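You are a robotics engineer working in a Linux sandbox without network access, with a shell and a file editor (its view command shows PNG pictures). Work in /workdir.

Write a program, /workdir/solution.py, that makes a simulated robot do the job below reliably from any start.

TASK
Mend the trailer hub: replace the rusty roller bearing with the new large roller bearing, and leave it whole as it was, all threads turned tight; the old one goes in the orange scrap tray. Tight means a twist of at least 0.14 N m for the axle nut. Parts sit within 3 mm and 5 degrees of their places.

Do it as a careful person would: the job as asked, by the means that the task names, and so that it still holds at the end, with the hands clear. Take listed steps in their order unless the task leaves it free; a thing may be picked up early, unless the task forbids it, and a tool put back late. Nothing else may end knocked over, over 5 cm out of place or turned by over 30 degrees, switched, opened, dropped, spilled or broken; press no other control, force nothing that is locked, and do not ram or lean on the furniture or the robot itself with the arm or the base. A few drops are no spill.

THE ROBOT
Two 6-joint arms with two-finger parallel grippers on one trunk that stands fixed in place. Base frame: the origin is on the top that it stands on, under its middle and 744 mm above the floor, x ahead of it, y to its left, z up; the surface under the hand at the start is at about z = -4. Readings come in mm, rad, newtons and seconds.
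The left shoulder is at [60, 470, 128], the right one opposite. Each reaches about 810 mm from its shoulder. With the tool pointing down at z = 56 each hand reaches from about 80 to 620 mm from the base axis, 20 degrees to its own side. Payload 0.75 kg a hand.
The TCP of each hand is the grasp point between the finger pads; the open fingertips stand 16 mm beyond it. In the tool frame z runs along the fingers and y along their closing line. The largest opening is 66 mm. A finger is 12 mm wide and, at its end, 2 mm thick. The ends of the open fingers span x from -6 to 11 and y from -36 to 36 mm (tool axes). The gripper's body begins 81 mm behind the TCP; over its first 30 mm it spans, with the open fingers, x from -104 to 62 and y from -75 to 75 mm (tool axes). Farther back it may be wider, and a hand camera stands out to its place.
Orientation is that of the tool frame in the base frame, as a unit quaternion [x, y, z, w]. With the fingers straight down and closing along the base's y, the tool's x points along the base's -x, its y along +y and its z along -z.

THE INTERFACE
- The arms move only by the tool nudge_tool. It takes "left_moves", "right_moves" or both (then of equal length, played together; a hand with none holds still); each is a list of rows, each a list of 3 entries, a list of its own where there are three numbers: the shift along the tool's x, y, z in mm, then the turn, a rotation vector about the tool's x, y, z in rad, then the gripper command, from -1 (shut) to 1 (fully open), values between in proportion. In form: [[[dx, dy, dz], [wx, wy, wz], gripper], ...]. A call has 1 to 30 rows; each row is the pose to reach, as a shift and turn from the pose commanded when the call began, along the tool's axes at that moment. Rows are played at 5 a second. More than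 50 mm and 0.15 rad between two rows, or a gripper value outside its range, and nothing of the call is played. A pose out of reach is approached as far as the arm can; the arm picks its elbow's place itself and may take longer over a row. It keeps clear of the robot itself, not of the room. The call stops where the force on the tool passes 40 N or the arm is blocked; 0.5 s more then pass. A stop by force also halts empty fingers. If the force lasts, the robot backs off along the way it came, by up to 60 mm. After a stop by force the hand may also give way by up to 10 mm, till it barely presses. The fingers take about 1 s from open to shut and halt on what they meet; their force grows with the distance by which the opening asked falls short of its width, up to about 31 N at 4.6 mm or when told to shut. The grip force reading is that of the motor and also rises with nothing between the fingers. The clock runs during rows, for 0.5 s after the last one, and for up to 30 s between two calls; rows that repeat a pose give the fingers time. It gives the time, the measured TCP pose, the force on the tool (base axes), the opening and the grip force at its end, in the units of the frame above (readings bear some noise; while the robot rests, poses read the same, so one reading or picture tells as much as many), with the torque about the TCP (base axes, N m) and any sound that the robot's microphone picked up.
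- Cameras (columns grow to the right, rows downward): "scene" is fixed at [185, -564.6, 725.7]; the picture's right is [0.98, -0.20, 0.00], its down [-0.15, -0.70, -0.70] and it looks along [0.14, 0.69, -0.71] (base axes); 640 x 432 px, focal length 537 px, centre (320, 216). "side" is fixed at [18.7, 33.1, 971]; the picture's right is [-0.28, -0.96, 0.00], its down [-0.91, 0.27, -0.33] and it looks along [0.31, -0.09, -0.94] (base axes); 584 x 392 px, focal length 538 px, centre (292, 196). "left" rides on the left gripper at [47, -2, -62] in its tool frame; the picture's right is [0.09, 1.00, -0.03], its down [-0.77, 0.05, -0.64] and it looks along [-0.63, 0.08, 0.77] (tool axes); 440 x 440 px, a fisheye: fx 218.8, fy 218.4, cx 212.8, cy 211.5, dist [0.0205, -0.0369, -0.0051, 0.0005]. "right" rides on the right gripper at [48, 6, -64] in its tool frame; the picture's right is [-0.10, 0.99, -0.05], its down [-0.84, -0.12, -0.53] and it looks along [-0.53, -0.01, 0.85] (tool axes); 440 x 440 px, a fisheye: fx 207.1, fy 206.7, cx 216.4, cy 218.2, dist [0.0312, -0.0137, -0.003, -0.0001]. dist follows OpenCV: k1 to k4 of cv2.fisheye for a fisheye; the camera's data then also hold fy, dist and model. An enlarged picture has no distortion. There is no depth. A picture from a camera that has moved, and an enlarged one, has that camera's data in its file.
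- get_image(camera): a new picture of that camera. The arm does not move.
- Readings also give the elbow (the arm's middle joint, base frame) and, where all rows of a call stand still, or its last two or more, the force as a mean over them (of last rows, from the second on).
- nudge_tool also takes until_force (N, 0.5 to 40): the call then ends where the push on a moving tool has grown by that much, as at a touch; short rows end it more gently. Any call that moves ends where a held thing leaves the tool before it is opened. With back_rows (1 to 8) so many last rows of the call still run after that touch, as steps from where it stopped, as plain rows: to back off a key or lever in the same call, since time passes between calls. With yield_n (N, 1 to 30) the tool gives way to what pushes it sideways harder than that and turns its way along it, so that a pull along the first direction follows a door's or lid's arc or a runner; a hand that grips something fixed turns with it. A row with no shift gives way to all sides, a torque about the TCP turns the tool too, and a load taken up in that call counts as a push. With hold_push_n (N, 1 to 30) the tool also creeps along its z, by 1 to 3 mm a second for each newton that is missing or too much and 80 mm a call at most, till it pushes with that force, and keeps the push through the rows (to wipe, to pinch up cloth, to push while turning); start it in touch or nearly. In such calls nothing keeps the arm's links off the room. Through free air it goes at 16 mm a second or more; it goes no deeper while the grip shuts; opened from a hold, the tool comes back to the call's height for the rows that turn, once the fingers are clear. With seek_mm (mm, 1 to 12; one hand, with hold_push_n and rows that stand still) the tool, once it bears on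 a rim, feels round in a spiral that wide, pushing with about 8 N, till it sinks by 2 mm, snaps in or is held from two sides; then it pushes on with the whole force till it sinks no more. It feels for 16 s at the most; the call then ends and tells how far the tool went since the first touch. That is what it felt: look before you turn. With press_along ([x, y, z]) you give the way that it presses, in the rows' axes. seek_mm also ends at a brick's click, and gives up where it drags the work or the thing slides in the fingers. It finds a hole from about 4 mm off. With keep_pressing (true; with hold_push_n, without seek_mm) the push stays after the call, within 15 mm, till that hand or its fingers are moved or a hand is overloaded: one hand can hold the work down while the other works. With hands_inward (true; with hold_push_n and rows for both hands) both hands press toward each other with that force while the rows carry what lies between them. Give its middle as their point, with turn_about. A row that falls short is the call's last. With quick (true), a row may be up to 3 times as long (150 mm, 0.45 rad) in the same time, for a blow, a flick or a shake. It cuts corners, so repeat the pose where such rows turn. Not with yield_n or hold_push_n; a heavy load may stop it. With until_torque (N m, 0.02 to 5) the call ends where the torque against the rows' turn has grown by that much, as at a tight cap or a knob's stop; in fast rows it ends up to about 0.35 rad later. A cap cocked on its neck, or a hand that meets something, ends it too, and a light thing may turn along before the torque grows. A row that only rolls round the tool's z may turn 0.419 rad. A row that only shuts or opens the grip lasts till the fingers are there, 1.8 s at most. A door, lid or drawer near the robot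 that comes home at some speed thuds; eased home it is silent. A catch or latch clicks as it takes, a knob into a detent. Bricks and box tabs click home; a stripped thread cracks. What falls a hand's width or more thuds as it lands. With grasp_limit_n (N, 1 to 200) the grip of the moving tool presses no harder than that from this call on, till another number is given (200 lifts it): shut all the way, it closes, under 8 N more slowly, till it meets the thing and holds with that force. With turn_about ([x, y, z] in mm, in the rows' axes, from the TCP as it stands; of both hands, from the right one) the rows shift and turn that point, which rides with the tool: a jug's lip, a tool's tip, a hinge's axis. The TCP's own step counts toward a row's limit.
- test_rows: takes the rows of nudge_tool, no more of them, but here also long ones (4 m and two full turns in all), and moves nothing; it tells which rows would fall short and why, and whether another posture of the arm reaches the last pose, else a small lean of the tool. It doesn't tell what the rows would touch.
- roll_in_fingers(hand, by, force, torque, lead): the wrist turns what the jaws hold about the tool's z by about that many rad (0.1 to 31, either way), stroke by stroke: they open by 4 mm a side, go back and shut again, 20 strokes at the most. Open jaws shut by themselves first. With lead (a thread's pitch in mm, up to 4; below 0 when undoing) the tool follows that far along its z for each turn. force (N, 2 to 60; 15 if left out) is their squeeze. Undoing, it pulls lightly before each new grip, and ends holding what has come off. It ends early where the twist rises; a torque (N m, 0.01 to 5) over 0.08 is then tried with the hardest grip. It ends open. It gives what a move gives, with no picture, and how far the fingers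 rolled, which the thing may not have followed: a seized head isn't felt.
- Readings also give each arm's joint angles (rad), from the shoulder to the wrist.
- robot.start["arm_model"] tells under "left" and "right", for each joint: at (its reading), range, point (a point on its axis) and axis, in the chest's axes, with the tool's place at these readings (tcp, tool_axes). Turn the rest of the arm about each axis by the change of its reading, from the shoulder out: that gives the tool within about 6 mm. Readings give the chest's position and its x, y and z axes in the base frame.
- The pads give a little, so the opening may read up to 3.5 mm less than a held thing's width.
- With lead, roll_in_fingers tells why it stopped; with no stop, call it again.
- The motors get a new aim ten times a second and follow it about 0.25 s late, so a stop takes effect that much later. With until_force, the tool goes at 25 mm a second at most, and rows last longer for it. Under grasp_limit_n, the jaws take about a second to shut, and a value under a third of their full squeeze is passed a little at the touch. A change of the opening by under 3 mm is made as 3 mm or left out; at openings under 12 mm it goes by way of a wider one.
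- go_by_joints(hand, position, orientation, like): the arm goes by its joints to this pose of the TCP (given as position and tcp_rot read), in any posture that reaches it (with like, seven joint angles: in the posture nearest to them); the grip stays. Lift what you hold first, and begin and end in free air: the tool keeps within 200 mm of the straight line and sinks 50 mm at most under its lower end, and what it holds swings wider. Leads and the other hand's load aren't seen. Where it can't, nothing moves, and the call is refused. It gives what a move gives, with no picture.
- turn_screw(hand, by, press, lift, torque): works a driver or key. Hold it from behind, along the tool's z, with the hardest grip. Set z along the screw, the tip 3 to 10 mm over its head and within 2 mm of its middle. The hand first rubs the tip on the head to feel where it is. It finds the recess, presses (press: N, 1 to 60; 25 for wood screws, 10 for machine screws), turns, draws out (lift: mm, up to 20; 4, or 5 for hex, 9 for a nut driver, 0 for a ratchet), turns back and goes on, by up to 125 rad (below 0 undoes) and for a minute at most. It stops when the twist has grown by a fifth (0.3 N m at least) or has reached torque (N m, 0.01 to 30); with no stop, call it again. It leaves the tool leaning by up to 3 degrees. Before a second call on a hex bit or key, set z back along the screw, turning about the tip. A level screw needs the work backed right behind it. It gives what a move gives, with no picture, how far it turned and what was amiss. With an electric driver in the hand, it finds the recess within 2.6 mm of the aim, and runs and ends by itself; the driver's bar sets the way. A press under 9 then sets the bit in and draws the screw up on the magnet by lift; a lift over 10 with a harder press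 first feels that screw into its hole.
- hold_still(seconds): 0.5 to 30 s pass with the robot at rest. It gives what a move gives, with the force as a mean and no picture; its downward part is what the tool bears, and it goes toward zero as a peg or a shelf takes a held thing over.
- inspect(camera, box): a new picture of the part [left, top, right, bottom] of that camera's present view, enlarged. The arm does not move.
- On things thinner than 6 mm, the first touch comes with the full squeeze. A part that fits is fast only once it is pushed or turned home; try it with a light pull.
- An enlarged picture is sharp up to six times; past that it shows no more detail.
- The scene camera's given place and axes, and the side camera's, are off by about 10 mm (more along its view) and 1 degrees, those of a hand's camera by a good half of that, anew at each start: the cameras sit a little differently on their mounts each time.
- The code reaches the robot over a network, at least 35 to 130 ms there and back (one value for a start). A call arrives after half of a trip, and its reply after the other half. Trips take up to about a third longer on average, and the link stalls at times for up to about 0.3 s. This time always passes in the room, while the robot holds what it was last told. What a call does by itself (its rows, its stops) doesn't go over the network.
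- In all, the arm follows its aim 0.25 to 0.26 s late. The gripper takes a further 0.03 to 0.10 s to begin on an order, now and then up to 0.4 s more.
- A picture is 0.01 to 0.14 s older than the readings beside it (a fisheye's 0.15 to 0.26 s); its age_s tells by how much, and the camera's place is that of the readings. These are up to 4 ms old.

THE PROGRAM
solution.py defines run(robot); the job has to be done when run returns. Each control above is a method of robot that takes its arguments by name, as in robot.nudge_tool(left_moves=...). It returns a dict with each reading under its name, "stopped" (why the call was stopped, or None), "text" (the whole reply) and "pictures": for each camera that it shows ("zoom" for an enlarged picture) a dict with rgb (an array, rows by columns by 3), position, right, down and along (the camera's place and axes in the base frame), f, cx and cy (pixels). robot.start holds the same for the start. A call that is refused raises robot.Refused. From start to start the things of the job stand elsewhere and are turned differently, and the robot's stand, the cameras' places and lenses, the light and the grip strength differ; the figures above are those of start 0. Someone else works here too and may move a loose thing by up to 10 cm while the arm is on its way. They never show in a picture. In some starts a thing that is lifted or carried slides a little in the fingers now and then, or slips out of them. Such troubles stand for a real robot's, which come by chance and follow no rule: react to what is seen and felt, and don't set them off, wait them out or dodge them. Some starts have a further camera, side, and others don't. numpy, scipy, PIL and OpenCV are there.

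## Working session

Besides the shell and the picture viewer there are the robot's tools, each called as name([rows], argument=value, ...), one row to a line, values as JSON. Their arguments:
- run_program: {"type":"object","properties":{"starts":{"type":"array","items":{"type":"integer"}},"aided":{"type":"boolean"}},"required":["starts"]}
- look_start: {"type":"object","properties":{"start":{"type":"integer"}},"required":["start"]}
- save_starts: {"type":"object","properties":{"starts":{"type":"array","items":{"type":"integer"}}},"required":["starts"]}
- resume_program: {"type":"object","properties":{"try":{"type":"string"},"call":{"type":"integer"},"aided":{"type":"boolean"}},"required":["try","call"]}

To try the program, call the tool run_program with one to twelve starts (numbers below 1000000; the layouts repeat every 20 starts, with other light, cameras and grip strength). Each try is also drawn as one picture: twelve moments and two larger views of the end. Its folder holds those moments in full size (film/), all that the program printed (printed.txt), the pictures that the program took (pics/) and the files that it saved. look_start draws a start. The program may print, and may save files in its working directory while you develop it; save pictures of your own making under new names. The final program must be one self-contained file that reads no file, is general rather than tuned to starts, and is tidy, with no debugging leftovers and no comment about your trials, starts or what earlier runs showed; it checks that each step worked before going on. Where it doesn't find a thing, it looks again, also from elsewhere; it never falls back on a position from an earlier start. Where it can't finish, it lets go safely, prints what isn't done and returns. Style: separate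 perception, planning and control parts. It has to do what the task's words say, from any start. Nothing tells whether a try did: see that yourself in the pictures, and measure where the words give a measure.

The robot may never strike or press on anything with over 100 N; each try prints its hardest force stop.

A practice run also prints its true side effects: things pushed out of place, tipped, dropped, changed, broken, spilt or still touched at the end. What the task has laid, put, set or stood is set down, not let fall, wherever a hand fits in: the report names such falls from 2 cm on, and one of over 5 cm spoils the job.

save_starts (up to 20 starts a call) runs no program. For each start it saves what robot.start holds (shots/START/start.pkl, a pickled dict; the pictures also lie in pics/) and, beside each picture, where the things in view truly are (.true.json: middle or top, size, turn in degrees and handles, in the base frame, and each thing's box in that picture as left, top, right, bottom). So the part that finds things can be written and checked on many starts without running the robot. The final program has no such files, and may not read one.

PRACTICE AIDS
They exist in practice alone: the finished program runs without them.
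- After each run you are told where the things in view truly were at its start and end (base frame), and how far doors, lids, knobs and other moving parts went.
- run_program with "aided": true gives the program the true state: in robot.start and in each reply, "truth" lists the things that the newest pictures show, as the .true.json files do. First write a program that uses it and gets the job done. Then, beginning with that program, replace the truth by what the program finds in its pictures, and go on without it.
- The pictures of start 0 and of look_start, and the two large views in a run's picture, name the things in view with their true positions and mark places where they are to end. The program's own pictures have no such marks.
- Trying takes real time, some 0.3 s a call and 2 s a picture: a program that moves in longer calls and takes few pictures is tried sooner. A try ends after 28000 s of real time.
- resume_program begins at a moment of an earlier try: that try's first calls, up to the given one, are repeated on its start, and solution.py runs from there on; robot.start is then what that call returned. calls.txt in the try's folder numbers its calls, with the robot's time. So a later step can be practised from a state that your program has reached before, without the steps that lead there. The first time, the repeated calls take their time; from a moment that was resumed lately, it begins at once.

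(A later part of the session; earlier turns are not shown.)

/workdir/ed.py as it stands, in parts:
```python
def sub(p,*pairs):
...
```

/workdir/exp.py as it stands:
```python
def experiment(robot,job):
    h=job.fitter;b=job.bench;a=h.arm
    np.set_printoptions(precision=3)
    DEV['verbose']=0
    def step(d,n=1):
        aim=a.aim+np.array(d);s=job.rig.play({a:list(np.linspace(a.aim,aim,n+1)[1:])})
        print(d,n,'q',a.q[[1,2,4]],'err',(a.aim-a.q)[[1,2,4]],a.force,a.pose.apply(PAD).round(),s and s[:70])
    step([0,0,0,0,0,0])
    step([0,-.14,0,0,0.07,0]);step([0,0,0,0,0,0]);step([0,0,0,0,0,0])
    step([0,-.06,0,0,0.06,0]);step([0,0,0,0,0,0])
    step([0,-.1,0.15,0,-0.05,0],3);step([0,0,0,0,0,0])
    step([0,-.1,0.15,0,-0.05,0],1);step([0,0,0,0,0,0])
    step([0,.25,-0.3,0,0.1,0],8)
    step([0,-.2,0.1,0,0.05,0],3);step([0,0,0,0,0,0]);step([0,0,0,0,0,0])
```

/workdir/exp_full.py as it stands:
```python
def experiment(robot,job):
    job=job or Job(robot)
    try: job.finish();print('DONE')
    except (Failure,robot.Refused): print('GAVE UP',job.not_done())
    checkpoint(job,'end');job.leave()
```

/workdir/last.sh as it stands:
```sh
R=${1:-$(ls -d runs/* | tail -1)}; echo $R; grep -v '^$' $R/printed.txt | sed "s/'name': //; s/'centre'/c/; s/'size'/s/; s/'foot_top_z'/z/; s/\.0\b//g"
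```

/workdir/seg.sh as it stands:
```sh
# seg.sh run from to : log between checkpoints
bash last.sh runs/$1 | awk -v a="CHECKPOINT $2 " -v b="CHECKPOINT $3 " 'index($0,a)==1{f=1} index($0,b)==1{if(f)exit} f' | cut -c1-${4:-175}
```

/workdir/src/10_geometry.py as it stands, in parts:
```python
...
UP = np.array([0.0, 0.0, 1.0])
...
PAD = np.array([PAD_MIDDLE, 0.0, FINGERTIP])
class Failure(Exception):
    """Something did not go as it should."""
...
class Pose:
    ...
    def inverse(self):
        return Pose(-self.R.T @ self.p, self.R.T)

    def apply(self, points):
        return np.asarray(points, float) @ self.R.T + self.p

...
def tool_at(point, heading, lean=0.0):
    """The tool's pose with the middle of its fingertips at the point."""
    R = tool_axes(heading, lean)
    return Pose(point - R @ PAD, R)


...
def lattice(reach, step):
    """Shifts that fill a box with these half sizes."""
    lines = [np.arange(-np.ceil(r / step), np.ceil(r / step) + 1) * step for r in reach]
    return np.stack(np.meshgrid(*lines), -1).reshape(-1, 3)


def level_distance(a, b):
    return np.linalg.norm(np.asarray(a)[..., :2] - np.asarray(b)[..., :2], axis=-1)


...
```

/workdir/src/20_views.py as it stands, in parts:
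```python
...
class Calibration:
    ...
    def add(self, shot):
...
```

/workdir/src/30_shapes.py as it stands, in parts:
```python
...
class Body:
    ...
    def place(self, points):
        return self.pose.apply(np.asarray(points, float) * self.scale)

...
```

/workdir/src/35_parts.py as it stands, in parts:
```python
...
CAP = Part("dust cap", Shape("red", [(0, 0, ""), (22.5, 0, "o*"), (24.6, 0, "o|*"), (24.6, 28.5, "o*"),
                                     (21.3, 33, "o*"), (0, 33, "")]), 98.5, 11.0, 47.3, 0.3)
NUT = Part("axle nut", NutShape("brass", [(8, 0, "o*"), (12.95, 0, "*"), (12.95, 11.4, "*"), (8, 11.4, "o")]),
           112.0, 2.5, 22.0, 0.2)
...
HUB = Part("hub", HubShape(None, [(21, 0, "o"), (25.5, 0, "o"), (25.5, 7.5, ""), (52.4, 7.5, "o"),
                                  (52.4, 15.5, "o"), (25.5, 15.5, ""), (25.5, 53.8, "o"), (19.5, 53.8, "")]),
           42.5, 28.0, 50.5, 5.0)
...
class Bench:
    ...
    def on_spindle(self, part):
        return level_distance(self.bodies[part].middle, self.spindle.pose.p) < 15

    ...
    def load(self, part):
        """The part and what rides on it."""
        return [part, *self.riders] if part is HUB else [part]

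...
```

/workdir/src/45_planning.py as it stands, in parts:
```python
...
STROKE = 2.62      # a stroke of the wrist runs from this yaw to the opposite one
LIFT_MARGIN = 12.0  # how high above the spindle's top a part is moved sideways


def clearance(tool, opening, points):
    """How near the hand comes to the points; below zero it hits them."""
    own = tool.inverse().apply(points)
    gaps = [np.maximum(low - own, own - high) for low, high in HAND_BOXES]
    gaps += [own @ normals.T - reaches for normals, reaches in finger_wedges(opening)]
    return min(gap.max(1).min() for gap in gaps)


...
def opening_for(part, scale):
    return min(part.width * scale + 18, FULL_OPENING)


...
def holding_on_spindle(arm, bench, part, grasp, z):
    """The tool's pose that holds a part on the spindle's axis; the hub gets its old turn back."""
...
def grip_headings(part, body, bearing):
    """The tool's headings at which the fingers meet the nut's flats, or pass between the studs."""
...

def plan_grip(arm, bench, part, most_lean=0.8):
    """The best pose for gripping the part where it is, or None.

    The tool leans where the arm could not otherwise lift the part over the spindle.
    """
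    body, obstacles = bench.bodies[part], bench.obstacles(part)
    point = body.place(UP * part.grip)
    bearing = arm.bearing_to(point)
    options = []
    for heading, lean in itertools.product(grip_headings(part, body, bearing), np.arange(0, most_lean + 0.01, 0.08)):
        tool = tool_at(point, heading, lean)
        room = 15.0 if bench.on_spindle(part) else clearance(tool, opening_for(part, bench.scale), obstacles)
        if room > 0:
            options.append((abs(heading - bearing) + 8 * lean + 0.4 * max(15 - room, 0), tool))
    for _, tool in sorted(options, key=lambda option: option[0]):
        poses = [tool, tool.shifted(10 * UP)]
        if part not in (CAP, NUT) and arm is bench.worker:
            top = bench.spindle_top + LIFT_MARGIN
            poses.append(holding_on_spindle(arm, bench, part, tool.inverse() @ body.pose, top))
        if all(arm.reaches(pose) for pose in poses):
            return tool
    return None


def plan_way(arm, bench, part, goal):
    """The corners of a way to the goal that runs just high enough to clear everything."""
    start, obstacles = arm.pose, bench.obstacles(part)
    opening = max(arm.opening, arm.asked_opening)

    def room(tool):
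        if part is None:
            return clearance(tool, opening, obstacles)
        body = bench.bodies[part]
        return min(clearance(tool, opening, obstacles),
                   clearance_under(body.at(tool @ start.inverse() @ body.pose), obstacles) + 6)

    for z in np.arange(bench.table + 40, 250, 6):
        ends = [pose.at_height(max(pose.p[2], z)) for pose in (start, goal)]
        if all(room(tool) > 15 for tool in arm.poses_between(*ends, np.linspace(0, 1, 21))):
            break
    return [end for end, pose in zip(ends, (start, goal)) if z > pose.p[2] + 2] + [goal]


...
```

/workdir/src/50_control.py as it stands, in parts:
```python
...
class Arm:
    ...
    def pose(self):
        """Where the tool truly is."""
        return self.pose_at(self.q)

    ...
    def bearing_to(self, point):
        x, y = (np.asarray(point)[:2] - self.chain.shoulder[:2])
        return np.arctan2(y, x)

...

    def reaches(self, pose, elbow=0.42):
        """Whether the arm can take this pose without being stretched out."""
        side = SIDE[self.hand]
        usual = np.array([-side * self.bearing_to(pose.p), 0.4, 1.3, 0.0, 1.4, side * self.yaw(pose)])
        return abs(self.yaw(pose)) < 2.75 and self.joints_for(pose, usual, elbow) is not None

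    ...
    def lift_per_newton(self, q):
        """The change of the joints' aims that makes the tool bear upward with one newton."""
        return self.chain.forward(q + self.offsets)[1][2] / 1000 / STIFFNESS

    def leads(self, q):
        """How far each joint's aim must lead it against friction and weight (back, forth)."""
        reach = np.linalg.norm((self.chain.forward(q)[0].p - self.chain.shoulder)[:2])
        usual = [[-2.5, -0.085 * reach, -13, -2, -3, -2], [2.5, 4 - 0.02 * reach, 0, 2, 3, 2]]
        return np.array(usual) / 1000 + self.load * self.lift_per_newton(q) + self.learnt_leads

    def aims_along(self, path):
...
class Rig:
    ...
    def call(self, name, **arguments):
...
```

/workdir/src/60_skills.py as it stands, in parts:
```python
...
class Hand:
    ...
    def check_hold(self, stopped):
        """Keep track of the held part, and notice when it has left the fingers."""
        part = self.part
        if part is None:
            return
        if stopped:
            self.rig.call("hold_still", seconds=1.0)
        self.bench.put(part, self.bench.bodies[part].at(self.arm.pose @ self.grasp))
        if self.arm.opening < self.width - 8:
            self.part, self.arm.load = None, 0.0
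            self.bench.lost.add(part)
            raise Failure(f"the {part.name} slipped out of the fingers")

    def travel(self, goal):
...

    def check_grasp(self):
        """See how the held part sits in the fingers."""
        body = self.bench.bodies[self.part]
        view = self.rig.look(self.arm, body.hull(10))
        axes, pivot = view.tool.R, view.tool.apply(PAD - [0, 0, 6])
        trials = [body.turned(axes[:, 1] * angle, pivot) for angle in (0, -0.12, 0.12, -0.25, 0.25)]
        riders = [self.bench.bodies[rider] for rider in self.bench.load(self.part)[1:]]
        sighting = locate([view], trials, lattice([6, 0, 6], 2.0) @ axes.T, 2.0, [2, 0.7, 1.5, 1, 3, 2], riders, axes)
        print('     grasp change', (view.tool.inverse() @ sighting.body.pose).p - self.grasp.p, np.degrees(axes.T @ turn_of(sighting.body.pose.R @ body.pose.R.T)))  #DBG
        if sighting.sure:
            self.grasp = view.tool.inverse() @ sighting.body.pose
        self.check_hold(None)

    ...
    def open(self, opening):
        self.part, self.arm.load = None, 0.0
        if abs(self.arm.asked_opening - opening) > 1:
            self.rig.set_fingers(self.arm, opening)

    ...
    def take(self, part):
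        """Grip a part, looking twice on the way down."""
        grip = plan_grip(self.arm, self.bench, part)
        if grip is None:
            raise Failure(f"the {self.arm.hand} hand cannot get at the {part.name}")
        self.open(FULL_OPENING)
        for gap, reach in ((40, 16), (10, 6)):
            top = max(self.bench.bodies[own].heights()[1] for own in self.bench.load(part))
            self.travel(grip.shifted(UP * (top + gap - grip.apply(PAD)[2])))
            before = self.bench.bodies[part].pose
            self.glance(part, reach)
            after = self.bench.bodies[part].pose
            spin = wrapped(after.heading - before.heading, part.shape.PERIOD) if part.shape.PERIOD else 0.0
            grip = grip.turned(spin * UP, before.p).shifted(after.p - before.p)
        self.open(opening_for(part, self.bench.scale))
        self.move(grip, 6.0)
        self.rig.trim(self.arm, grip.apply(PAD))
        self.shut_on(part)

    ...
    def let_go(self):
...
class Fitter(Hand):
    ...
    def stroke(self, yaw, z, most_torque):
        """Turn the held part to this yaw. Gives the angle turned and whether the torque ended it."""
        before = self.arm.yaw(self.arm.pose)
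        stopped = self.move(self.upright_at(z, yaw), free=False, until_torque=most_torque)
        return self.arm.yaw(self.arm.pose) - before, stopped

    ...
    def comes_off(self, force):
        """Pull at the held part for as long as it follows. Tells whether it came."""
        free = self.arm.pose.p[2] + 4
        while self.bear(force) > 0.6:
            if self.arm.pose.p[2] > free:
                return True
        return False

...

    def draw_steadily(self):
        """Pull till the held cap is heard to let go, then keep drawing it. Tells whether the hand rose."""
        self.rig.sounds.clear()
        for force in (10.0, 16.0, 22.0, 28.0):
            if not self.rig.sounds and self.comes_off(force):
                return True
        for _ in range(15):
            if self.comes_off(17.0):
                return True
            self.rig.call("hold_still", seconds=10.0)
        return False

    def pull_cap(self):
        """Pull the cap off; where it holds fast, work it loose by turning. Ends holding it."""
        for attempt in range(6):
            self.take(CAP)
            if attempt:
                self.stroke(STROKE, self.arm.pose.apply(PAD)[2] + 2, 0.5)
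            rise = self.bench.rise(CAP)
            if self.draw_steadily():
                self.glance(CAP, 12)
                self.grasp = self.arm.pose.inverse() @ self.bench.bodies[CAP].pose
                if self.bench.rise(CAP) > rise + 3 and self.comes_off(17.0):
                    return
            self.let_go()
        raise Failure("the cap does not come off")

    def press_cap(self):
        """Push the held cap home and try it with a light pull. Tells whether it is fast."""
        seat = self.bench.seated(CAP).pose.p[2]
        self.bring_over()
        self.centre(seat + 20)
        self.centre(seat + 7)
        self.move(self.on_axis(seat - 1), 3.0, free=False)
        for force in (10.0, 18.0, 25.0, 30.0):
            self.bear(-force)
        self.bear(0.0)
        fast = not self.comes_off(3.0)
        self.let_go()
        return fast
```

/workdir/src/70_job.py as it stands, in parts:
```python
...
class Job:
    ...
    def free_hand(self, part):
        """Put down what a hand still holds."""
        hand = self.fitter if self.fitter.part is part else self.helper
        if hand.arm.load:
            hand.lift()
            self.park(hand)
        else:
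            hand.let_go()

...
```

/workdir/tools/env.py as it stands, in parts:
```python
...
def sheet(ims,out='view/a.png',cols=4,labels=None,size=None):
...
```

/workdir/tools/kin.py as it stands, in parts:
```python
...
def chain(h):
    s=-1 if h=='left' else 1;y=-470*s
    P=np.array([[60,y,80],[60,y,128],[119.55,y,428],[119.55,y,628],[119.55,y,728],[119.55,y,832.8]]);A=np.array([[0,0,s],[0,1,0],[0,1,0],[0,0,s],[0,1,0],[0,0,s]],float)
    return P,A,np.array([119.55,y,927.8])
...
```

```bash
cd /workdir && bash seg.sh 047_start3 81 137 | head -48; ls runs/048_start3/pics | grep -v json | sed -n 36,50p | tr '\n' ' '; sed -n 92,125p runs/048_start3/calls.txt | awk '{printf "%s:%s ",$1,substr($4,1,4)}'
```

```text
CHECKPOINT 81 take_off dust cap
  [82] 126 r nu10 tip=[339.1 -77.1 174.2] ax=[ 0.  -0.1] y=0.00 F=[-5 -7 -4] Tz=-0.01 w=66 
   SEE#5 dust cap c=[338.4 -76. ] z=99.7 h=-1 t=1.1 d=[ 0.4  0.4 -0.1] sup=0.85 paint=0.92  0.2s
  [85] 129 r nu3 tip=[338.2 -76.3 154.1] ax=[-0.1  0. ] y=-0.00 F=[5 8 1] Tz=0.02 w=66 
  [86] 130 r nu1 tip=[338.6 -76.9 144.7] ax=[ 0.1 -0.1] y=0.00 F=[6 7 2] Tz=-0.04 w=66 
   SEE#6 dust cap c=[338.  -76.1] z=99.7 h=-1 t=1.1 d=[-0.   0.3  0.1] sup=0.85 paint=0.88  0.2s
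  [89] 134 r nu8 tip=[337.6 -76.3 111.6] ax=[0.1 0.2] y=-0.00 F=[1 2 3] Tz=0 w=66 
  [90] 136 r nu2 tip=[338.2 -76.8 109.7] ax=[-0.1  0.1] y=-0.01 F=[ 0 -1  9] Tz=-0.08 w=49.9 {'heard': 'pop'}
  [91] 137 r nu2 tip=[338.1 -76.7 109.6] ax=[-0.1  0.1] y=-0.01 F=[ 0  0 -7] Tz=0 w=49.9 
  [92] 138 r nu2 tip=[338.1 -76.7 109.6] ax=[-0.1  0.1] y=-0.01 F=[ -2  -1 -11] Tz=-0.03 w=49.9 
  [93] 139 r nu2 tip=[338.2 -76.5 109.7] ax=[-0.1  0.2] y=-0.01 F=[ -2  -3 -22] Tz=0.02 w=49.9 
  [94] 140 r nu2 tip=[338.1 -76.5 111.2] ax=[-0.2  0.1] y=-0.01 F=[ -8  -9 -26] Tz=0.05 w=49.9 
  [95] 141 r nu2 tip=[338.1 -76.4 112.6] ax=[-0.1  0. ] y=-0.01 F=[ -7 -10 -26] Tz=-0.03 w=49.7 
  [96] 142 r nu2 tip=[338.  -76.5 114.1] ax=[-0.2 -0. ] y=-0.01 F=[ -7 -12 -26] Tz=0.01 w=49.7 
   TRUTH cap [332,-76] z[101,136] y-91 t0
   SEE#7 dust cap c=[337.8 -76.2] z=100.6 h=8 t=1 d=[-0.2  0.2 -3.6] sup=0.78 paint=0.86  0.2s
  [99] 145 r nu2 tip=[338.5 -76.4 115.8] ax=[-0.1  0. ] y=-0.01 F=[-1 -2 -3] Tz=-0.02 w=49.7 
  [100] 146 r nu2 tip=[338.4 -76.4 115.8] ax=[-0.1  0. ] y=-0.01 F=[ 0 -1 -1] Tz=-0.02 w=65.5 {'heard': 'snap'}
  [101] 148 r nu6 tip=[338.  -75.9 150.2] ax=[-0.3  0. ] y=-0.00 F=[-1 -2 -3] Tz=0 w=65.5 
  [102] 149 r nu1 tip=[338.1 -75.8 153.3] ax=[-0.2  0. ] y=-0.00 F=[-1 -1 -3] Tz=0 w=65.5 
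  [103] 150 r nu3 tip=[337.5 -76.6 177.1] ax=[-0.  -0.1] y=0.00 F=[ 0  0 -2] Tz=0.02 w=65.5 
   TRUTH cap [332,-76] z[102,137] y-91 t0
   SEE#8 dust cap c=[338.3 -76. ] z=100.6 h=8 t=0.9 d=[ 0.3  0.4 -0.8] sup=0.86 paint=0.92  0.2s
  [106] 153 r nu3 tip=[337.8 -75.9 157.2] ax=[0.2 0.3] y=0.00 F=[4 8 3] Tz=0.01 w=65.5 
  [107] 154 r nu1 tip=[337.5 -76.6 144.4] ax=[ 0. -0.] y=-0.00 F=[-2 -1  0] Tz=0.02 w=65.5 
   SEE#9 dust cap c=[338.2 -76. ] z=101 h=8 t=0.8 d=[0.1 0.4 0.3] sup=0.85 paint=0.89  0.2s
  [110] 158 r nu7 tip=[338.2 -76.2 113.8] ax=[-0.1 -0. ] y=-0.00 F=[0 2 3] Tz=-0.01 w=65.5 
     trim 1 miss [ 0.3  0.  -0.1]
  [112] 160 r nu2 tip=[338.6 -76.4 110.8] ax=[-0.2  0.1] y=-0.00 F=[-1 -4  4] Tz=-0.1 w=49.7 
  [113] 161 r nu22 tip=[338.6 -76.1 110.4] ax=[-0.3  0.2] y=0.08 F=[ 0 -1 -1] Tz=0.65 w=49.9 {'stopped': 'the torque grew by the amount asked'}
  [115] 164 r nu2 tip=[338.5 -75.9 110. ] ax=[-0.3  0.2] y=-0.01 F=[ -4  -4 -20] Tz=0.05 w=49.9 {'heard': 'pop'}
  [116] 165 r nu2 tip=[338.6 -76.  109.9] ax=[-0.2  0.1] y=-0.05 F=[ -5  -6 -18] Tz=0.07 w=49.9 
  [118] 177 r nu2 tip=[338.7 -76.1 110.7] ax=[-0.1  0. ] y=-0.11 F=[ -2  -2 -21] Tz=0.02 w=49.9 
  [120] 188 r nu2 tip=[342.  -71.8 136.1] ax=[2.  2.6] y=-0.16 F=[-1 -1 -3] Tz=0 w=49.7 
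   TRUTH washer [332,-76] z[110,115] y-94 t0 | cap [335,-72] z[126,165] y-102 t4
   SEE#10 dust cap c=[337.5 -76.1] z=129.6 h=-2 t=1.6 d=[-0.5  0.3  3.7] sup=0.46 paint=0.67  0.2s
  [123] 191 r nu2 tip=[345.  -68.7 153.1] ax=[3.7 4.6] y=-0.21 F=[ 0 -1 -3] Tz=0.02 w=49.7 
  [124] 192 r nu3 tip=[343.8 -71.8 159. ] ax=[1.9 2.7] y=-0.26 F=[-4 -6 -4] Tz=0 w=49.7 
  [125] 197 r nu16 tip=[154.7 -62.2 104.5] ax=[-0.9  1.6] y=1.14 F=[2 8 0] Tz=-0.02 w=49.7 
  [126] 197 r go0 tip=[154.6 -61.8 104.5] ax=[-0.9  1.7] y=1.14 F=[ 0  0 -1] Tz=-0.01 w=49.7 
  [127] 198 r nu1 tip=[150.9 -75.4  95.3] ax=[-2.1  0.2] y=1.21 F=[2 7 1] Tz=-0.02 w=49.7 
  [128] 200 r nu6 tip=[150.8 -76.9  18.3] ax=[-2.1  0.2] y=1.19 F=[0 1 2] Tz=0.02 w=49.7 
   TRUTH cap [145,-77] z[8,45] y-2 t2
   SEE#11 dust cap c=[150.9 -77.8] z=7.3 h=98 t=1.8 d=[-5.6  2.9 -3.6] sup=0.77 paint=0.90  0.1s
     grasp change [-6.6  0.5  3.8] [-0.2 -1.6  0. ]
  [131] 203 r nu4 tip=[157.8 -77.8  12. ] ax=[-0.6 -0.3] y=1.20 F=[0 0 2] Tz=-0.02 w=49.7 
  [132] 205 r nu4 tip=[158.  -78.5   8.5] ax=[-0.6 -0.5] y=1.19 F=[0 0 7] Tz=-0.02 w=49.7 
  [133] 206 r nu2 tip=[157.6 -79.1   8.3] ax=[-0.7 -0.6] y=1.20 F=[0 0 2] Tz=0 w=49.7 
093_right.png 097_zoom.png 102_zoom.png 105_zoom.png 110_zoom.png 124_zoom.png 132_zoom.png 136_zoom.png 160_zoom.png 169_zoom.png 173_right.png 176_right.png 180_zoom.png 184_zoom.png 187_zoom.png 92:nudg 93:nudg 94:nudg 95:nudg 96:nudg 97:nudg 98:nudg 99:nudg 100:hold 101:insp 102:nudg 103:nudg 104:nudg 105:nudg 106:nudg 107:hold 108:insp 109:nudg 110:nudg 111:hold 112:insp 113:nudg 114:nudg 115:nudg 116:nudg 117:nudg 118:nudg 119:nudg 120:nudg 121:nudg 122:hold 123:nudg 124:nudg 125:nudg 
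```

```bash
cd /workdir && cat > tools/pics.py <<'EOF'
import sys;sys.path.insert(0,'tools')
from env import *
R=sys.argv[1];fs=[f for n in sys.argv[2].split(',') for f in glob.glob(f'runs/{R}/pics/{int(n):03d}_*.png')]
sheet([cv2.imread(f)[...,::-1] for f in fs],cols=int(sys.argv[3]),labels=[os.path.basename(f) for f in fs],size=int(sys.argv[4]))
EOF
python3 tools/pics.py 048_start3 124,136,160,169 4 330
```

```text
(no output)
```

View /workdir/view/a.png

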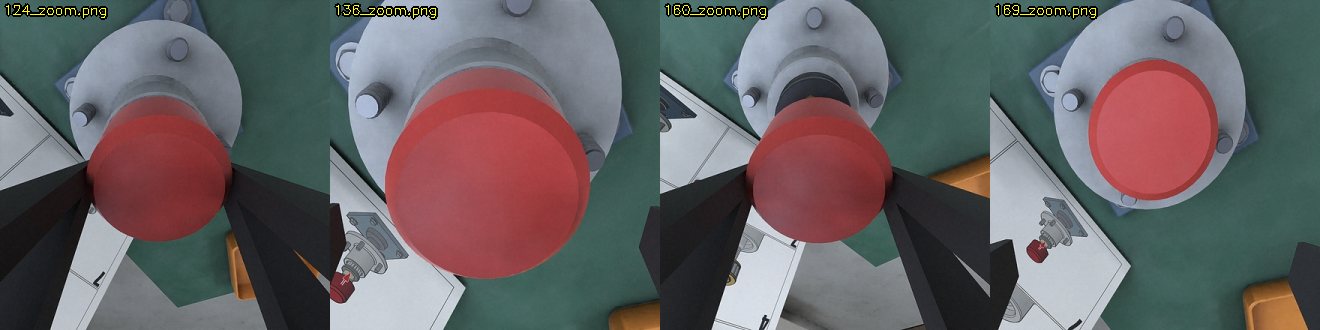

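save_starts(starts=[20,21,22,23,24,25,26,27,28,29,1040,1041,1042,1043,1044,1045,1046,1047,1048,1049])

```text
shots/20: start.pkl, pics/000_scene.true.json, pics/000_right.true.json, pics/000_left.true.json, pics/000_side.true.json
shots/21: start.pkl, pics/000_scene.true.json, pics/000_right.true.json, pics/000_left.true.json, pics/000_side.true.json
shots/22: start.pkl, pics/000_scene.true.json, pics/000_right.true.json, pics/000_left.true.json, pics/000_side.true.json
shots/23: start.pkl, pics/000_scene.true.json, pics/000_right.true.json, pics/000_left.true.json, pics/000_side.true.json
shots/24: start.pkl, pics/000_scene.true.json, pics/000_right.true.json, pics/000_left.true.json, pics/000_side.true.json
shots/25: start.pkl, pics/000_scene.true.json, pics/000_right.true.json, pics/000_left.true.json, pics/000_side.true.json
shots/26: start.pkl, pics/000_scene.true.json, pics/000_right.true.json, pics/000_left.true.json, pics/000_side.true.json
shots/27: start.pkl, pics/000_scene.true.json, pics/000_right.true.json, pics/000_left.true.json, pics/000_side.true.json
shots/28: start.pkl, pics/000_scene.true.json, pics/000_right.true.json, pics/000_left.true.json, pics/000_side.true.json
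shots/29: start.pkl, pics/000_scene.true.json, pics/000_right.true.json, pics/000_left.true.json, pics/000_side.true.json
shots/1040: start.pkl, pics/000_scene.true.json, pics/000_right.true.json, pics/000_left.true.json, pics/000_side.true.json
shots/1041: start.pkl, pics/000_scene.true.json, pics/000_right.true.json, pics/000_left.true.json, pics/000_side.true.json
shots/1042: start.pkl, pics/000_scene.true.json, pics/000_right.true.json, pics/000_left.true.json, pics/000_side.true.json
shots/1043: start.pkl, pics/000_scene.true.json, pics/000_right.true.json, pics/000_left.true.json, pics/000_side.true.json
shots/1044: start.pkl, pics/000_scene.true.json, pics/000_right.true.json, pics/000_left.true.json, pics/000_side.true.json
shots/1045: start.pkl, pics/000_scene.true.json, pics/000_right.true.json, pics/000_left.true.json, pics/000_side.true.json
shots/1046: start.pkl, pics/000_scene.true.json, pics/000_right.true.json, pics/000_left.true.json, pics/000_side.true.json
shots/1047: start.pkl, pics/000_scene.true.json, pics/000_right.true.json, pics/000_left.true.json, pics/000_side.true.json
shots/1048: start.pkl, pics/000_scene.true.json, pics/000_right.true.json, pics/000_left.true.json, pics/000_side.true.json
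shots/1049: start.pkl, pics/000_scene.true.json, pics/000_right.true.json, pics/000_left.true.json, pics/000_side.true.json
```

```bash
cd /workdir && python3 - <<'EOF'
import json,glob,os
for d in sorted(glob.glob('shots/*'),key=lambda s:int(s.split('/')[1])):
    T={}
    for f in glob.glob(d+'/pics/*.true.json'):
        j=json.load(open(f)); j=j if isinstance(j,list) else j.get('things',j)
        for t in j: T.setdefault(t['name'],t)
    b=T.get('large roller bearing',{});h=T.get('trailer hub',{});tr=T.get('orange scrap tray',{})
    print(d[6:],b.get('centre'),b.get('tilt'),b.get('size'),'|',h.get('centre'),h.get('size'),'|',tr.get('centre'))
EOF
```

```text
0 [280.0, -205.0, 4.0] 0 [45.0, 45.0, 17.0] | [348.0, -7.0, 67.0] [108.0, 108.0, 55.0] | [368.0, 259.0, 10.0]
1 [334.0, -152.0, 4.0] 0 [43.0, 43.0, 16.0] | [372.0, 106.0, 66.0] [105.0, 105.0, 53.0] | [409.0, 323.0, 10.0]
2 [308.0, -179.0, 6.0] 0 [43.0, 43.0, 16.0] | [326.0, -60.0, 67.0] [103.0, 103.0, 52.0] | [371.0, 103.0, 13.0]
3 [226.0, -174.0, 7.0] 0 [45.0, 45.0, 17.0] | [332.0, -76.0, 71.0] [109.0, 109.0, 55.0] | [312.0, 167.0, 13.0]
4 [408.0, -185.0, 8.0] 0 [43.0, 43.0, 16.0] | [332.0, 28.0, 68.0] [104.0, 104.0, 53.0] | [380.0, 231.0, 15.0]
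5 [241.0, -108.0, 6.0] 0 [45.0, 45.0, 17.0] | [341.0, -11.0, 69.0] [108.0, 108.0, 55.0] | [327.0, 224.0, 12.0]
6 [417.0, -128.0, 6.0] 0 [42.0, 42.0, 16.0] | [369.0, 106.0, 65.0] [102.0, 102.0, 52.0] | [349.0, 326.0, 12.0]
7 [245.0, -210.0, 5.0] 0 [43.0, 43.0, 16.0] | [329.0, -68.0, 66.0] [104.0, 104.0, 53.0] | [300.0, 138.0, 12.0]
8 [224.0, -212.0, 7.0] 0 [43.0, 43.0, 16.0] | [293.0, -76.0, 68.0] [104.0, 104.0, 53.0] | [295.0, 209.0, 13.0]
9 [278.0, -151.0, 5.0] 0 [43.0, 43.0, 16.0] | [333.0, 20.0, 66.0] [105.0, 105.0, 53.0] | [297.0, 215.0, 12.0]
20 [280.0, -205.0, 4.0] 0 [45.0, 45.0, 17.0] | [348.0, -7.0, 67.0] [108.0, 108.0, 55.0] | [368.0, 259.0, 10.0]
21 [334.0, -152.0, 4.0] 0 [43.0, 43.0, 16.0] | [372.0, 106.0, 66.0] [105.0, 105.0, 53.0] | [409.0, 323.0, 10.0]
22 [308.0, -179.0, 6.0] 0 [43.0, 43.0, 16.0] | [326.0, -60.0, 67.0] [103.0, 103.0, 52.0] | [371.0, 103.0, 13.0]
23 [226.0, -174.0, 7.0] 0 [45.0, 45.0, 17.0] | [332.0, -76.0, 71.0] [109.0, 109.0, 55.0] | [312.0, 167.0, 13.0]
24 [408.0, -186.0, 8.0] 0 [43.0, 43.0, 16.0] | [332.0, 28.0, 68.0] [104.0, 104.0, 53.0] | [380.0, 231.0, 15.0]
25 [241.0, -108.0, 6.0] 0 [45.0, 45.0, 17.0] | [341.0, -11.0, 69.0] [108.0, 108.0, 55.0] | [327.0, 224.0, 12.0]
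26 [417.0, -128.0, 6.0] 0 [42.0, 42.0, 16.0] | [369.0, 106.0, 65.0] [102.0, 102.0, 52.0] | [349.0, 326.0, 12.0]
27 [245.0, -210.0, 5.0] 0 [43.0, 43.0, 16.0] | [329.0, -68.0, 66.0] [104.0, 104.0, 53.0] | [300.0, 138.0, 12.0]
28 [224.0, -212.0, 7.0] 0 [43.0, 43.0, 16.0] | [293.0, -76.0, 68.0] [104.0, 104.0, 53.0] | [295.0, 209.0, 13.0]
29 [278.0, -151.0, 5.0] 0 [43.0, 43.0, 16.0] | [333.0, 20.0, 66.0] [105.0, 105.0, 53.0] | [297.0, 215.0, 12.0]
1040 [280.0, -205.0, 4.0] 0 [45.0, 45.0, 17.0] | [348.0, -7.0, 67.0] [108.0, 108.0, 55.0] | [368.0, 259.0, 10.0]
1041 [334.0, -152.0, 4.0] 0 [43.0, 43.0, 16.0] | [372.0, 106.0, 66.0] [105.0, 105.0, 53.0] | [409.0, 323.0, 10.0]
1042 [308.0, -179.0, 6.0] 0 [43.0, 43.0, 16.0] | [326.0, -60.0, 67.0] [103.0, 103.0, 52.0] | [371.0, 103.0, 13.0]
1043 [226.0, -174.0, 7.0] 0 [45.0, 45.0, 17.0] | [332.0, -76.0, 71.0] [109.0, 109.0, 55.0] | [312.0, 167.0, 13.0]
1044 [408.0, -185.0, 8.0] 0 [43.0, 43.0, 16.0] | [332.0, 28.0, 68.0] [104.0, 104.0, 53.0] | [380.0, 231.0, 15.0]
1045 [241.0, -108.0, 6.0] 0 [45.0, 45.0, 17.0] | [341.0, -11.0, 69.0] [108.0, 108.0, 55.0] | [327.0, 224.0, 12.0]
1046 [417.0, -128.0, 6.0] 0 [42.0, 42.0, 16.0] | [369.0, 106.0, 65.0] [102.0, 102.0, 52.0] | [349.0, 326.0, 12.0]
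1047 [245.0, -210.0, 5.0] 0 [43.0, 43.0, 16.0] | [329.0, -68.0, 66.0] [104.0, 104.0, 53.0] | [300.0, 138.0, 12.0]
1048 [224.0, -212.0, 7.0] 0 [43.0, 43.0, 16.0] | [293.0, -76.0, 68.0] [104.0, 104.0, 53.0] | [295.0, 209.0, 13.0]
1049 [278.0, -151.0, 5.0] 0 [43.0, 43.0, 16.0] | [333.0, 20.0, 66.0] [105.0, 105.0, 53.0] | [297.0, 215.0, 12.0]
```

```bash
cd /workdir && cat > /tmp/e.py <<'EOF'
from ed import sub
sub('50_control.py',
"def reaches(self, pose, elbow=0.42):","def reaches(self, pose, elbow=0.7):",
"        return np.array(usual) / 1000 + self.load * self.lift_per_newton(q) + self.learnt_leads\n",
"        return np.array(usual) / 1000 + np.outer([2.3, 0.8], self.load * self.lift_per_newton(q)) + self.learnt_leads\n")
sub('45_planning.py',
"moved sideways\n","moved sideways\nHUB_REACH = 495.0   # farther out than this, the shoulder is too weak to raise the hand with the hub\n",
("def plan_grip(","def plan_way("),
'''def plan_grip(arm, bench, part, most_lean=0.65):
    """The best pose for gripping the part where it is, or None.

    The tool leans where the arm would else be too short or too weak to hold the part over the spindle.
    """
    body, obstacles = bench.bodies[part], bench.obstacles(part)
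    point = body.place(UP * part.grip)
    bearing = arm.bearing_to(point)
    slides = part not in (CAP, NUT)
    options = []
    for heading, lean in itertools.product(grip_headings(part, body, bearing), np.arange(0, most_lean + 0.01, 0.08)):
        poses = [tool_at(point, heading, lean), tool_at(point + 10 * UP, heading, lean)]
        if slides and (arm is bench.worker or bench.on_spindle(part)):
            grasp = poses[0].inverse() @ body.pose
            poses.append(holding_on_spindle(arm, bench, part, grasp, bench.spindle_top + LIFT_MARGIN))
        lever = max(level_distance(pose.apply(-100 * UP), arm.chain.shoulder) for pose in poses)
        strain = max(lever - HUB_REACH, 0) * (part is HUB)
        room = 15.0 if bench.on_spindle(part) else clearance(poses[0], opening_for(part, bench.scale), obstacles)
        if room > 0:
            options.append((abs(heading - bearing) + 8 * lean + 0.4 * max(15 - room, 0) + 0.2 * strain, poses))
    for _, poses in sorted(options, key=lambda option: option[0]):
        if all(arm.reaches(pose, 0.7 if slides else 0.42) for pose in poses):
            return poses[0]
    return None


''',
"obstacles) + 6)","obstacles) + 4 - part.weight)")
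sub('60_skills.py',
"""            self.part, self.arm.load = None, 0.0
            self.bench.lost.add(part)
""","""            self.open(opening_for(part, self.bench.scale))
            self.bench.lost.add(part)
""",
"""> 4:
            self.bench.lost.add(part)
""","""> 4:
            self.open(opening_for(part, self.bench.scale))
            self.bench.lost.add(part)
""",
"    def check_grasp(self):","    def check_grasp(self, slide=6):",
"lattice([6, 0, 6], 2.0)","lattice([6, 0, slide], 2.0)",
("    def draw_steadily(","    def press_cap("),
'''    def draw_steadily(self):
        """Pull till the held cap is heard to unclip, then keep drawing it. Tells whether the hand rose."""
        for force in (10.0, 16.0, 22.0, 28.0):
            if "pop" not in self.rig.sounds and self.comes_off(force):
                return True
        for _ in range(15):
            if self.comes_off(17.0):
                return True
            self.rig.call("hold_still", seconds=10.0)
        return False

    def pull_cap(self):
        """Pull the cap off; where it holds fast, work it loose by turning. Ends holding it."""
        for attempt in range(6):
            self.rig.sounds.clear()
            self.take(CAP)
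            if attempt:
                self.stroke(STROKE, self.arm.pose.apply(PAD)[2] + 2, 0.5)
            while self.draw_steadily():
                rise = self.bench.rise(CAP)
                self.check_grasp(10)
                if self.bench.rise(CAP) > 12:
                    return
                if self.bench.rise(CAP) < rise - 2:
                    break
            self.let_go()
        raise Failure("the cap does not come off")

''')
sub('70_job.py',
"        if hand.arm.load:\n","        if not self.bench.on_spindle(part) or self.bench.rise(part) > (14 if part is NUT else 6):\n")
EOF
PYTHONPATH=. python3 /tmp/e.py; cp exp_full.py exp.py; python3 build.py exp.py
cat > sum.sh <<'EOF'
for R in $(ls -d runs/$1*); do echo "== $R"; grep -E '^(CHECKPOINT|Mishap|DONE|GAVE|Traceback|[A-Za-z]*Error|Not|The hub)|thud|crack' $R/printed.txt | sed -E 's/CHECKPOINT //; s/take_off/-/; s/put_on/+/; s/(dust|axle) //; s/ bearing//; s/stopped in row.*hand\): //; s/^  (\[[0-9]+\]).*(thud|crack).*/\1\2/' | cut -c1-90 | tr '\n' ';' ; echo; done
EOF
```

```text
91948 bytes
```

run_program(starts=[0,2,5,6,7,9], aided=true)

```text
start 0: the program ran to its end; ended at 1133 s after 641 calls; force stops 0; side effects: none; picture: runs/054_start0/film.png
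truly, at the start (base frame, mm): large roller bearing middle [280.0, -205.0, 4.0], turned 168.0 degrees; trailer hub middle [348.0, -7.0, 67.0], turned -84.0 degrees; dust cap middle [348.0, -7.0, 114.0], turned -84.0 degrees; scrap top [368.0, 259.0, 0.0], turned -74.0 degrees; orange scrap tray middle [368.0, 259.0, 10.0], turned -74.0 degrees; trailer hub leaflet middle [585.0, 35.0, 127.0], turned -82.0 degrees; orange blade fuse middle [319.0, -362.0, 19.0], turned -135.0 degrees; green blade fuse middle [349.0, -392.0, 19.0], turned -135.0 degrees; green blade fuse middle [278.0, -404.0, 19.0], turned -135.0 degrees; yellow blade fuse middle [308.0, -434.0, 19.0], turned -135.0 degrees; orange blade fuse middle [379.0, -421.0, 19.0], turned -135.0 degrees; fuse stand middle [343.0, -428.0, 5.0], turned -135.0 degrees
truly, at the end (base frame, mm): large roller bearing middle [348.0, -7.0, 43.0], turned -177.0 degrees; trailer hub middle [348.0, -8.0, 67.0], turned -83.0 degrees; dust cap middle [348.0, -7.0, 114.0], turned -87.0 degrees; rusty roller bearing middle [367.0, 259.0, 8.0], turned 5.0 degrees; scrap top [368.0, 259.0, 0.0], turned -74.0 degrees; green blade fuse middle [278.0, -404.0, 19.0], turned -135.0 degrees; orange blade fuse middle [319.0, -362.0, 19.0], turned -135.0 degrees; yellow blade fuse middle [308.0, -434.0, 19.0], turned -135.0 degrees; green blade fuse middle [349.0, -392.0, 19.0], turned -135.0 degrees; red blade fuse middle [338.0, -463.0, 19.0], turned -135.0 degrees; orange blade fuse middle [379.0, -421.0, 19.0], turned -135.0 degrees; fuse stand middle [343.0, -428.0, 5.0], turned -135.0 degrees; yellow blade fuse middle [367.0, -493.0, 19.0], turned -135.0 degrees; blue blade fuse middle [409.0, -451.0, 19.0], turned -135.0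 degrees; orange scrap tray middle [368.0, 259.0, 10.0], turned -74.0 degrees

start 2: the program ran to its end; ended at 1082 s after 619 calls; force stops 0; side effects: none; picture: runs/054_start2/film.png
truly, at the start (base frame, mm): large roller bearing middle [308.0, -179.0, 6.0], turned -121.0 degrees; trailer hub middle [326.0, -60.0, 67.0], turned -85.0 degrees; dust cap middle [326.0, -60.0, 111.0], turned -85.0 degrees; scrap top [371.0, 103.0, 2.0], turned -116.0 degrees; orange scrap tray middle [371.0, 103.0, 13.0], turned -116.0 degrees; trailer hub leaflet middle [575.0, -111.0, 123.0], turned -83.0 degrees; blue blade fuse middle [351.0, -463.0, 25.0], turned -68.0 degrees; orange blade fuse middle [307.0, -480.0, 25.0], turned -68.0 degrees; green blade fuse middle [263.0, -498.0, 25.0], turned -68.0 degrees; orange blade fuse middle [219.0, -515.0, 25.0], turned -68.0 degrees; yellow blade fuse middle [376.0, -525.0, 25.0], turned -68.0 degrees
truly, at the end (base frame, mm): large roller bearing middle [326.0, -60.0, 44.0], turned -79.0 degrees; trailer hub middle [326.0, -60.0, 67.0], turned -86.0 degrees; small roller bearing middle [326.0, -60.0, 95.0], turned -85.0 degrees; axle washer middle [326.0, -60.0, 106.0], turned -85.0 degrees; axle nut middle [326.0, -60.0, 114.0], turned 62.0 degrees; dust cap middle [326.0, -60.0, 111.0], turned -79.0 degrees; rusty roller bearing middle [370.0, 103.0, 10.0], turned -61.0 degrees; scrap top [371.0, 103.0, 2.0], turned -116.0 degrees; orange blade fuse middle [307.0, -480.0, 25.0], turned -68.0 degrees; green blade fuse middle [263.0, -498.0, 25.0], turned -68.0 degrees; blue blade fuse middle [351.0, -463.0, 25.0], turned -68.0 degrees; orange blade fuse middle [219.0, -515.0, 25.0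], turned -68.0 degrees; fuse stand middle [297.0, -520.0, 9.0], turned -68.0 degrees; red blade fuse middle [331.0, -542.0, 25.0], turned -68.0 degrees; yellow blade fuse middle [287.0, -560.0, 25.0], turned -68.0 degrees; yellow blade fuse middle [376.0, -525.0, 25.0], turned -68.0 degrees

start 5: the program ran to its end; ended at 1083 s after 673 calls; force stops 0; side effects: none; picture: runs/054_start5/film.png
truly, at the start (base frame, mm): large roller bearing middle [241.0, -108.0, 6.0], turned 22.0 degrees; trailer hub middle [341.0, -11.0, 69.0], turned -87.0 degrees; dust cap middle [341.0, -11.0, 116.0], turned -87.0 degrees; scrap top [327.0, 224.0, 2.0], turned -55.0 degrees; orange scrap tray middle [327.0, 224.0, 12.0], turned -55.0 degrees; trailer hub leaflet middle [576.0, 71.0, 121.0], turned -80.0 degrees; orange blade fuse middle [265.0, -361.0, 21.0], turned -132.0 degrees; green blade fuse middle [296.0, -389.0, 21.0], turned -132.0 degrees; green blade fuse middle [226.0, -405.0, 21.0], turned -132.0 degrees; orange blade fuse middle [327.0, -417.0, 21.0], turned -132.0 degrees; yellow blade fuse middle [257.0, -433.0, 21.0], turned -132.0 degrees; fuse stand middle [292.0, -425.0, 7.0], turned -132.0 degrees; blue blade fuse middle [358.0, -444.0, 21.0], turned -132.0 degrees; red blade fuse middle [288.0, -460.0, 21.0], turned -132.0 degrees
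truly, at the end (base frame, mm): large roller bearing middle [341.0, -10.0, 45.0], turned 14.0 degrees; trailer hub middle [341.0, -10.0, 69.0], turned -90.0 degrees; dust cap middle [341.0, -11.0, 116.0], turned -113.0 degrees; rusty roller bearing middle [326.0, 224.0, 10.0], turned 53.0 degrees; scrap top [327.0, 224.0, 2.0], turned -55.0 degrees; orange blade fuse middle [265.0, -361.0, 21.0], turned -132.0 degrees; green blade fuse middle [226.0, -405.0, 21.0], turned -132.0 degrees; green blade fuse middle [296.0, -389.0, 21.0], turned -132.0 degrees; yellow blade fuse middle [257.0, -433.0, 21.0], turned -132.0 degrees; orange blade fuse middle [327.0, -417.0, 21.0], turned -132.0 degrees; red blade fuse middle [288.0, -460.0, 21.0], turned -132.0 degrees; fuse stand middle [292.0, -425.0, 7.0], turned -132.0 degrees; blue blade fuse middle [358.0, -444.0, 21.0], turned -132.0 degrees; yellow blade fuse middle [319.0, -488.0, 21.0], turned -132.0 degrees; orange scrap tray middle [327.0, 224.0, 12.0], turned -55.0 degrees

start 6: the program ran to its end; ended at 1111 s after 639 calls; force stops 0; side effects: none; picture: runs/054_start6/film.png
truly, at the start (base frame, mm): large roller bearing middle [417.0, -128.0, 6.0], turned 87.0 degrees; trailer hub middle [369.0, 106.0, 65.0], turned -97.0 degrees; dust cap middle [369.0, 106.0, 109.0], turned -97.0 degrees; scrap top [349.0, 326.0, 1.0], turned -112.0 degrees; orange scrap tray middle [349.0, 326.0, 12.0], turned -112.0 degrees; orange blade fuse middle [271.0, -303.0, 22.0], turned -93.0 degrees; blue blade fuse middle [315.0, -305.0, 22.0], turned -93.0 degrees; green blade fuse middle [227.0, -300.0, 22.0], turned -93.0 degrees; trailer hub leaflet middle [622.0, 126.0, 127.0],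 turned -98.0 degrees; orange blade fuse middle [183.0, -298.0, 22.0], turned -93.0 degrees; fuse stand middle [248.0, -333.0, 8.0], turned -93.0 degrees; red blade fuse middle [268.0, -365.0, 22.0], turned -93.0 degrees; yellow blade fuse middle [312.0, -367.0, 22.0], turned -93.0 degrees; yellow blade fuse middle [224.0, -363.0, 22.0], turned -93.0 degrees; green blade fuse middle [180.0, -361.0, 22.0], turned -93.0 degrees
truly, at the end (base frame, mm): large roller bearing middle [369.0, 106.0, 43.0], turned 163.0 degrees; trailer hub middle [369.0, 106.0, 65.0], turned -96.0 degrees; small roller bearing middle [369.0, 106.0, 93.0], turned -94.0 degrees; axle washer middle [368.0, 106.0, 104.0], turned -94.0 degrees; dust cap middle [369.0, 106.0, 109.0], turned -96.0 degrees; rusty roller bearing middle [348.0, 327.0, 9.0], turned -72.0 degrees; scrap top [349.0, 326.0, 1.0], turned -112.0 degrees; red blade fuse middle [268.0, -365.0, 22.0], turned -93.0 degrees; yellow blade fuse middle [224.0, -363.0, 22.0], turned -93.0 degrees; yellow blade fuse middle [312.0, -367.0, 22.0], turned -93.0 degrees; orange blade fuse middle [271.0, -303.0, 22.0], turned -93.0 degrees; green blade fuse middle [227.0, -300.0, 22.0], turned -93.0 degrees; green blade fuse middle [180.0, -361.0, 22.0], turned -93.0 degrees; blue blade fuse middle [315.0, -305.0, 22.0], turned -93.0 degrees; orange blade fuse middle [183.0, -298.0, 22.0], turned -93.0 degrees; fuse stand middle [248.0, -333.0, 8.0], turned -93.0 degrees

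start 7: the program ran to its end; ended at 1046 s after 573 calls; force stops 0; side effects: none; picture: runs/054_start7/film.png
truly, at the start (base frame, mm): large roller bearing middle [245.0, -210.0, 5.0], turned 31.0 degrees; trailer hub middle [329.0, -68.0, 66.0], turned -88.0 degrees; dust cap middle [329.0, -68.0, 111.0], turned -88.0 degrees; scrap top [300.0, 138.0, 1.0], turned -68.0 degrees; orange scrap tray middle [300.0, 138.0, 12.0], turned -68.0 degrees; trailer hub leaflet middle [530.0, -129.0, 127.0], turned -89.0 degrees; blue blade fuse middle [350.0, -506.0, 21.0], turned -84.0 degrees; orange blade fuse middle [308.0, -510.0, 21.0], turned -84.0 degrees; green blade fuse middle [266.0, -515.0, 21.0], turned -84.0 degrees; orange blade fuse middle [224.0, -520.0, 21.0], turned -84.0 degrees; fuse stand middle [290.0, -542.0, 7.0], turned -84.0 degrees
truly, at the end (base frame, mm): large roller bearing middle [329.0, -67.0, 43.0], turned 33.0 degrees; trailer hub middle [329.0, -67.0, 66.0], turned -88.0 degrees; small roller bearing middle [329.0, -67.0, 94.0], turned -88.0 degrees; axle washer middle [329.0, -67.0, 105.0], turned -88.0 degrees; axle nut middle [329.0, -68.0, 113.0], turned -15.0 degrees; dust cap middle [329.0, -68.0, 111.0], turned -105.0 degrees; rusty roller bearing middle [300.0, 137.0, 9.0], turned -86.0 degrees; scrap top [300.0, 138.0, 1.0], turned -68.0 degrees; green blade fuse middle [266.0, -515.0, 21.0], turned -84.0 degrees; orange blade fuse middle [308.0, -510.0, 21.0], turned -84.0 degrees; orange blade fuse middle [224.0, -520.0, 21.0], turned -84.0 degrees; blue blade fuse middle [350.0, -506.0, 21.0], turned -84.0 degrees; fuse stand middle [290.0, -542.0, 7.0], turned -84.0 degrees; yellow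 blade fuse middle [273.0, -574.0, 21.0], turned -84.0 degrees; red blade fuse middle [315.0, -570.0, 21.0], turned -84.0 degrees; green blade fuse middle [230.0, -579.0, 21.0], turned -84.0 degrees

start 9: the program ran to its end; ended at 842 s after 519 calls; force stops 6, the hardest at 53 N; side effects: none; picture: runs/054_start9/film.png
truly, at the start (base frame, mm): large roller bearing middle [278.0, -151.0, 5.0], turned 171.0 degrees; trailer hub middle [333.0, 20.0, 66.0], turned -90.0 degrees; dust cap middle [333.0, 20.0, 112.0], turned -90.0 degrees; scrap top [297.0, 215.0, 1.0], turned -112.0 degrees; orange scrap tray middle [297.0, 215.0, 12.0], turned -112.0 degrees; trailer hub leaflet middle [535.0, -73.0, 128.0], turned -87.0 degrees; blue blade fuse middle [313.0, -364.0, 21.0], turned -70.0 degrees; orange blade fuse middle [273.0, -379.0, 21.0], turned -70.0 degrees; green blade fuse middle [233.0, -394.0, 21.0], turned -70.0 degrees; orange blade fuse middle [192.0, -409.0, 21.0], turned -70.0 degrees; yellow blade fuse middle [334.0, -420.0, 21.0], turned -70.0 degrees; fuse stand middle [263.0, -415.0, 6.0], turned -70.0 degrees; red blade fuse middle [294.0, -435.0, 21.0], turned -70.0 degrees; yellow blade fuse middle [254.0, -451.0, 21.0], turned -70.0 degrees
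truly, at the end (base frame, mm): large roller bearing middle [278.0, -151.0, 5.0], turned 171.0 degrees; trailer hub middle [176.0, -65.0, 23.0], turned -109.0 degrees; small roller bearing middle [175.0, -64.0, 52.0], turned -110.0 degrees; axle washer middle [176.0, -65.0, 63.0], turned -110.0 degrees; axle nut middle [225.0, 88.0, 2.0], turned -101.0 degrees; dust cap middle [303.0, 203.0, 17.0], turned -80.0 degrees; rusty roller bearing middle [159.0, 154.0, 5.0], turned -118.0 degrees; scrap top [302.0, 210.0, 1.0], turned -112.0 degrees; orange blade fuse middle [273.0, -379.0, 21.0], turned -70.0 degrees; green blade fuse middle [233.0, -394.0, 21.0], turned -70.0 degrees; blue blade fuse middle [313.0, -364.0, 21.0], turned -70.0 degrees; orange blade fuse middle [192.0, -409.0, 21.0], turned -70.0 degrees; red blade fuse middle [294.0, -435.0, 21.0], turned -70.0 degrees; yellow blade fuse middle [254.0, -451.0, 21.0], turned -70.0 degrees; yellow blade fuse middle [334.0, -420.0, 21.0], turned -70.0 degrees; green blade fuse middle [213.0, -466.0, 21.0], turned -70.0 degrees
```

```bash
cd /workdir && bash sum.sh 053
```

```text
ls: cannot access 'runs/053*': No such file or directory
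```

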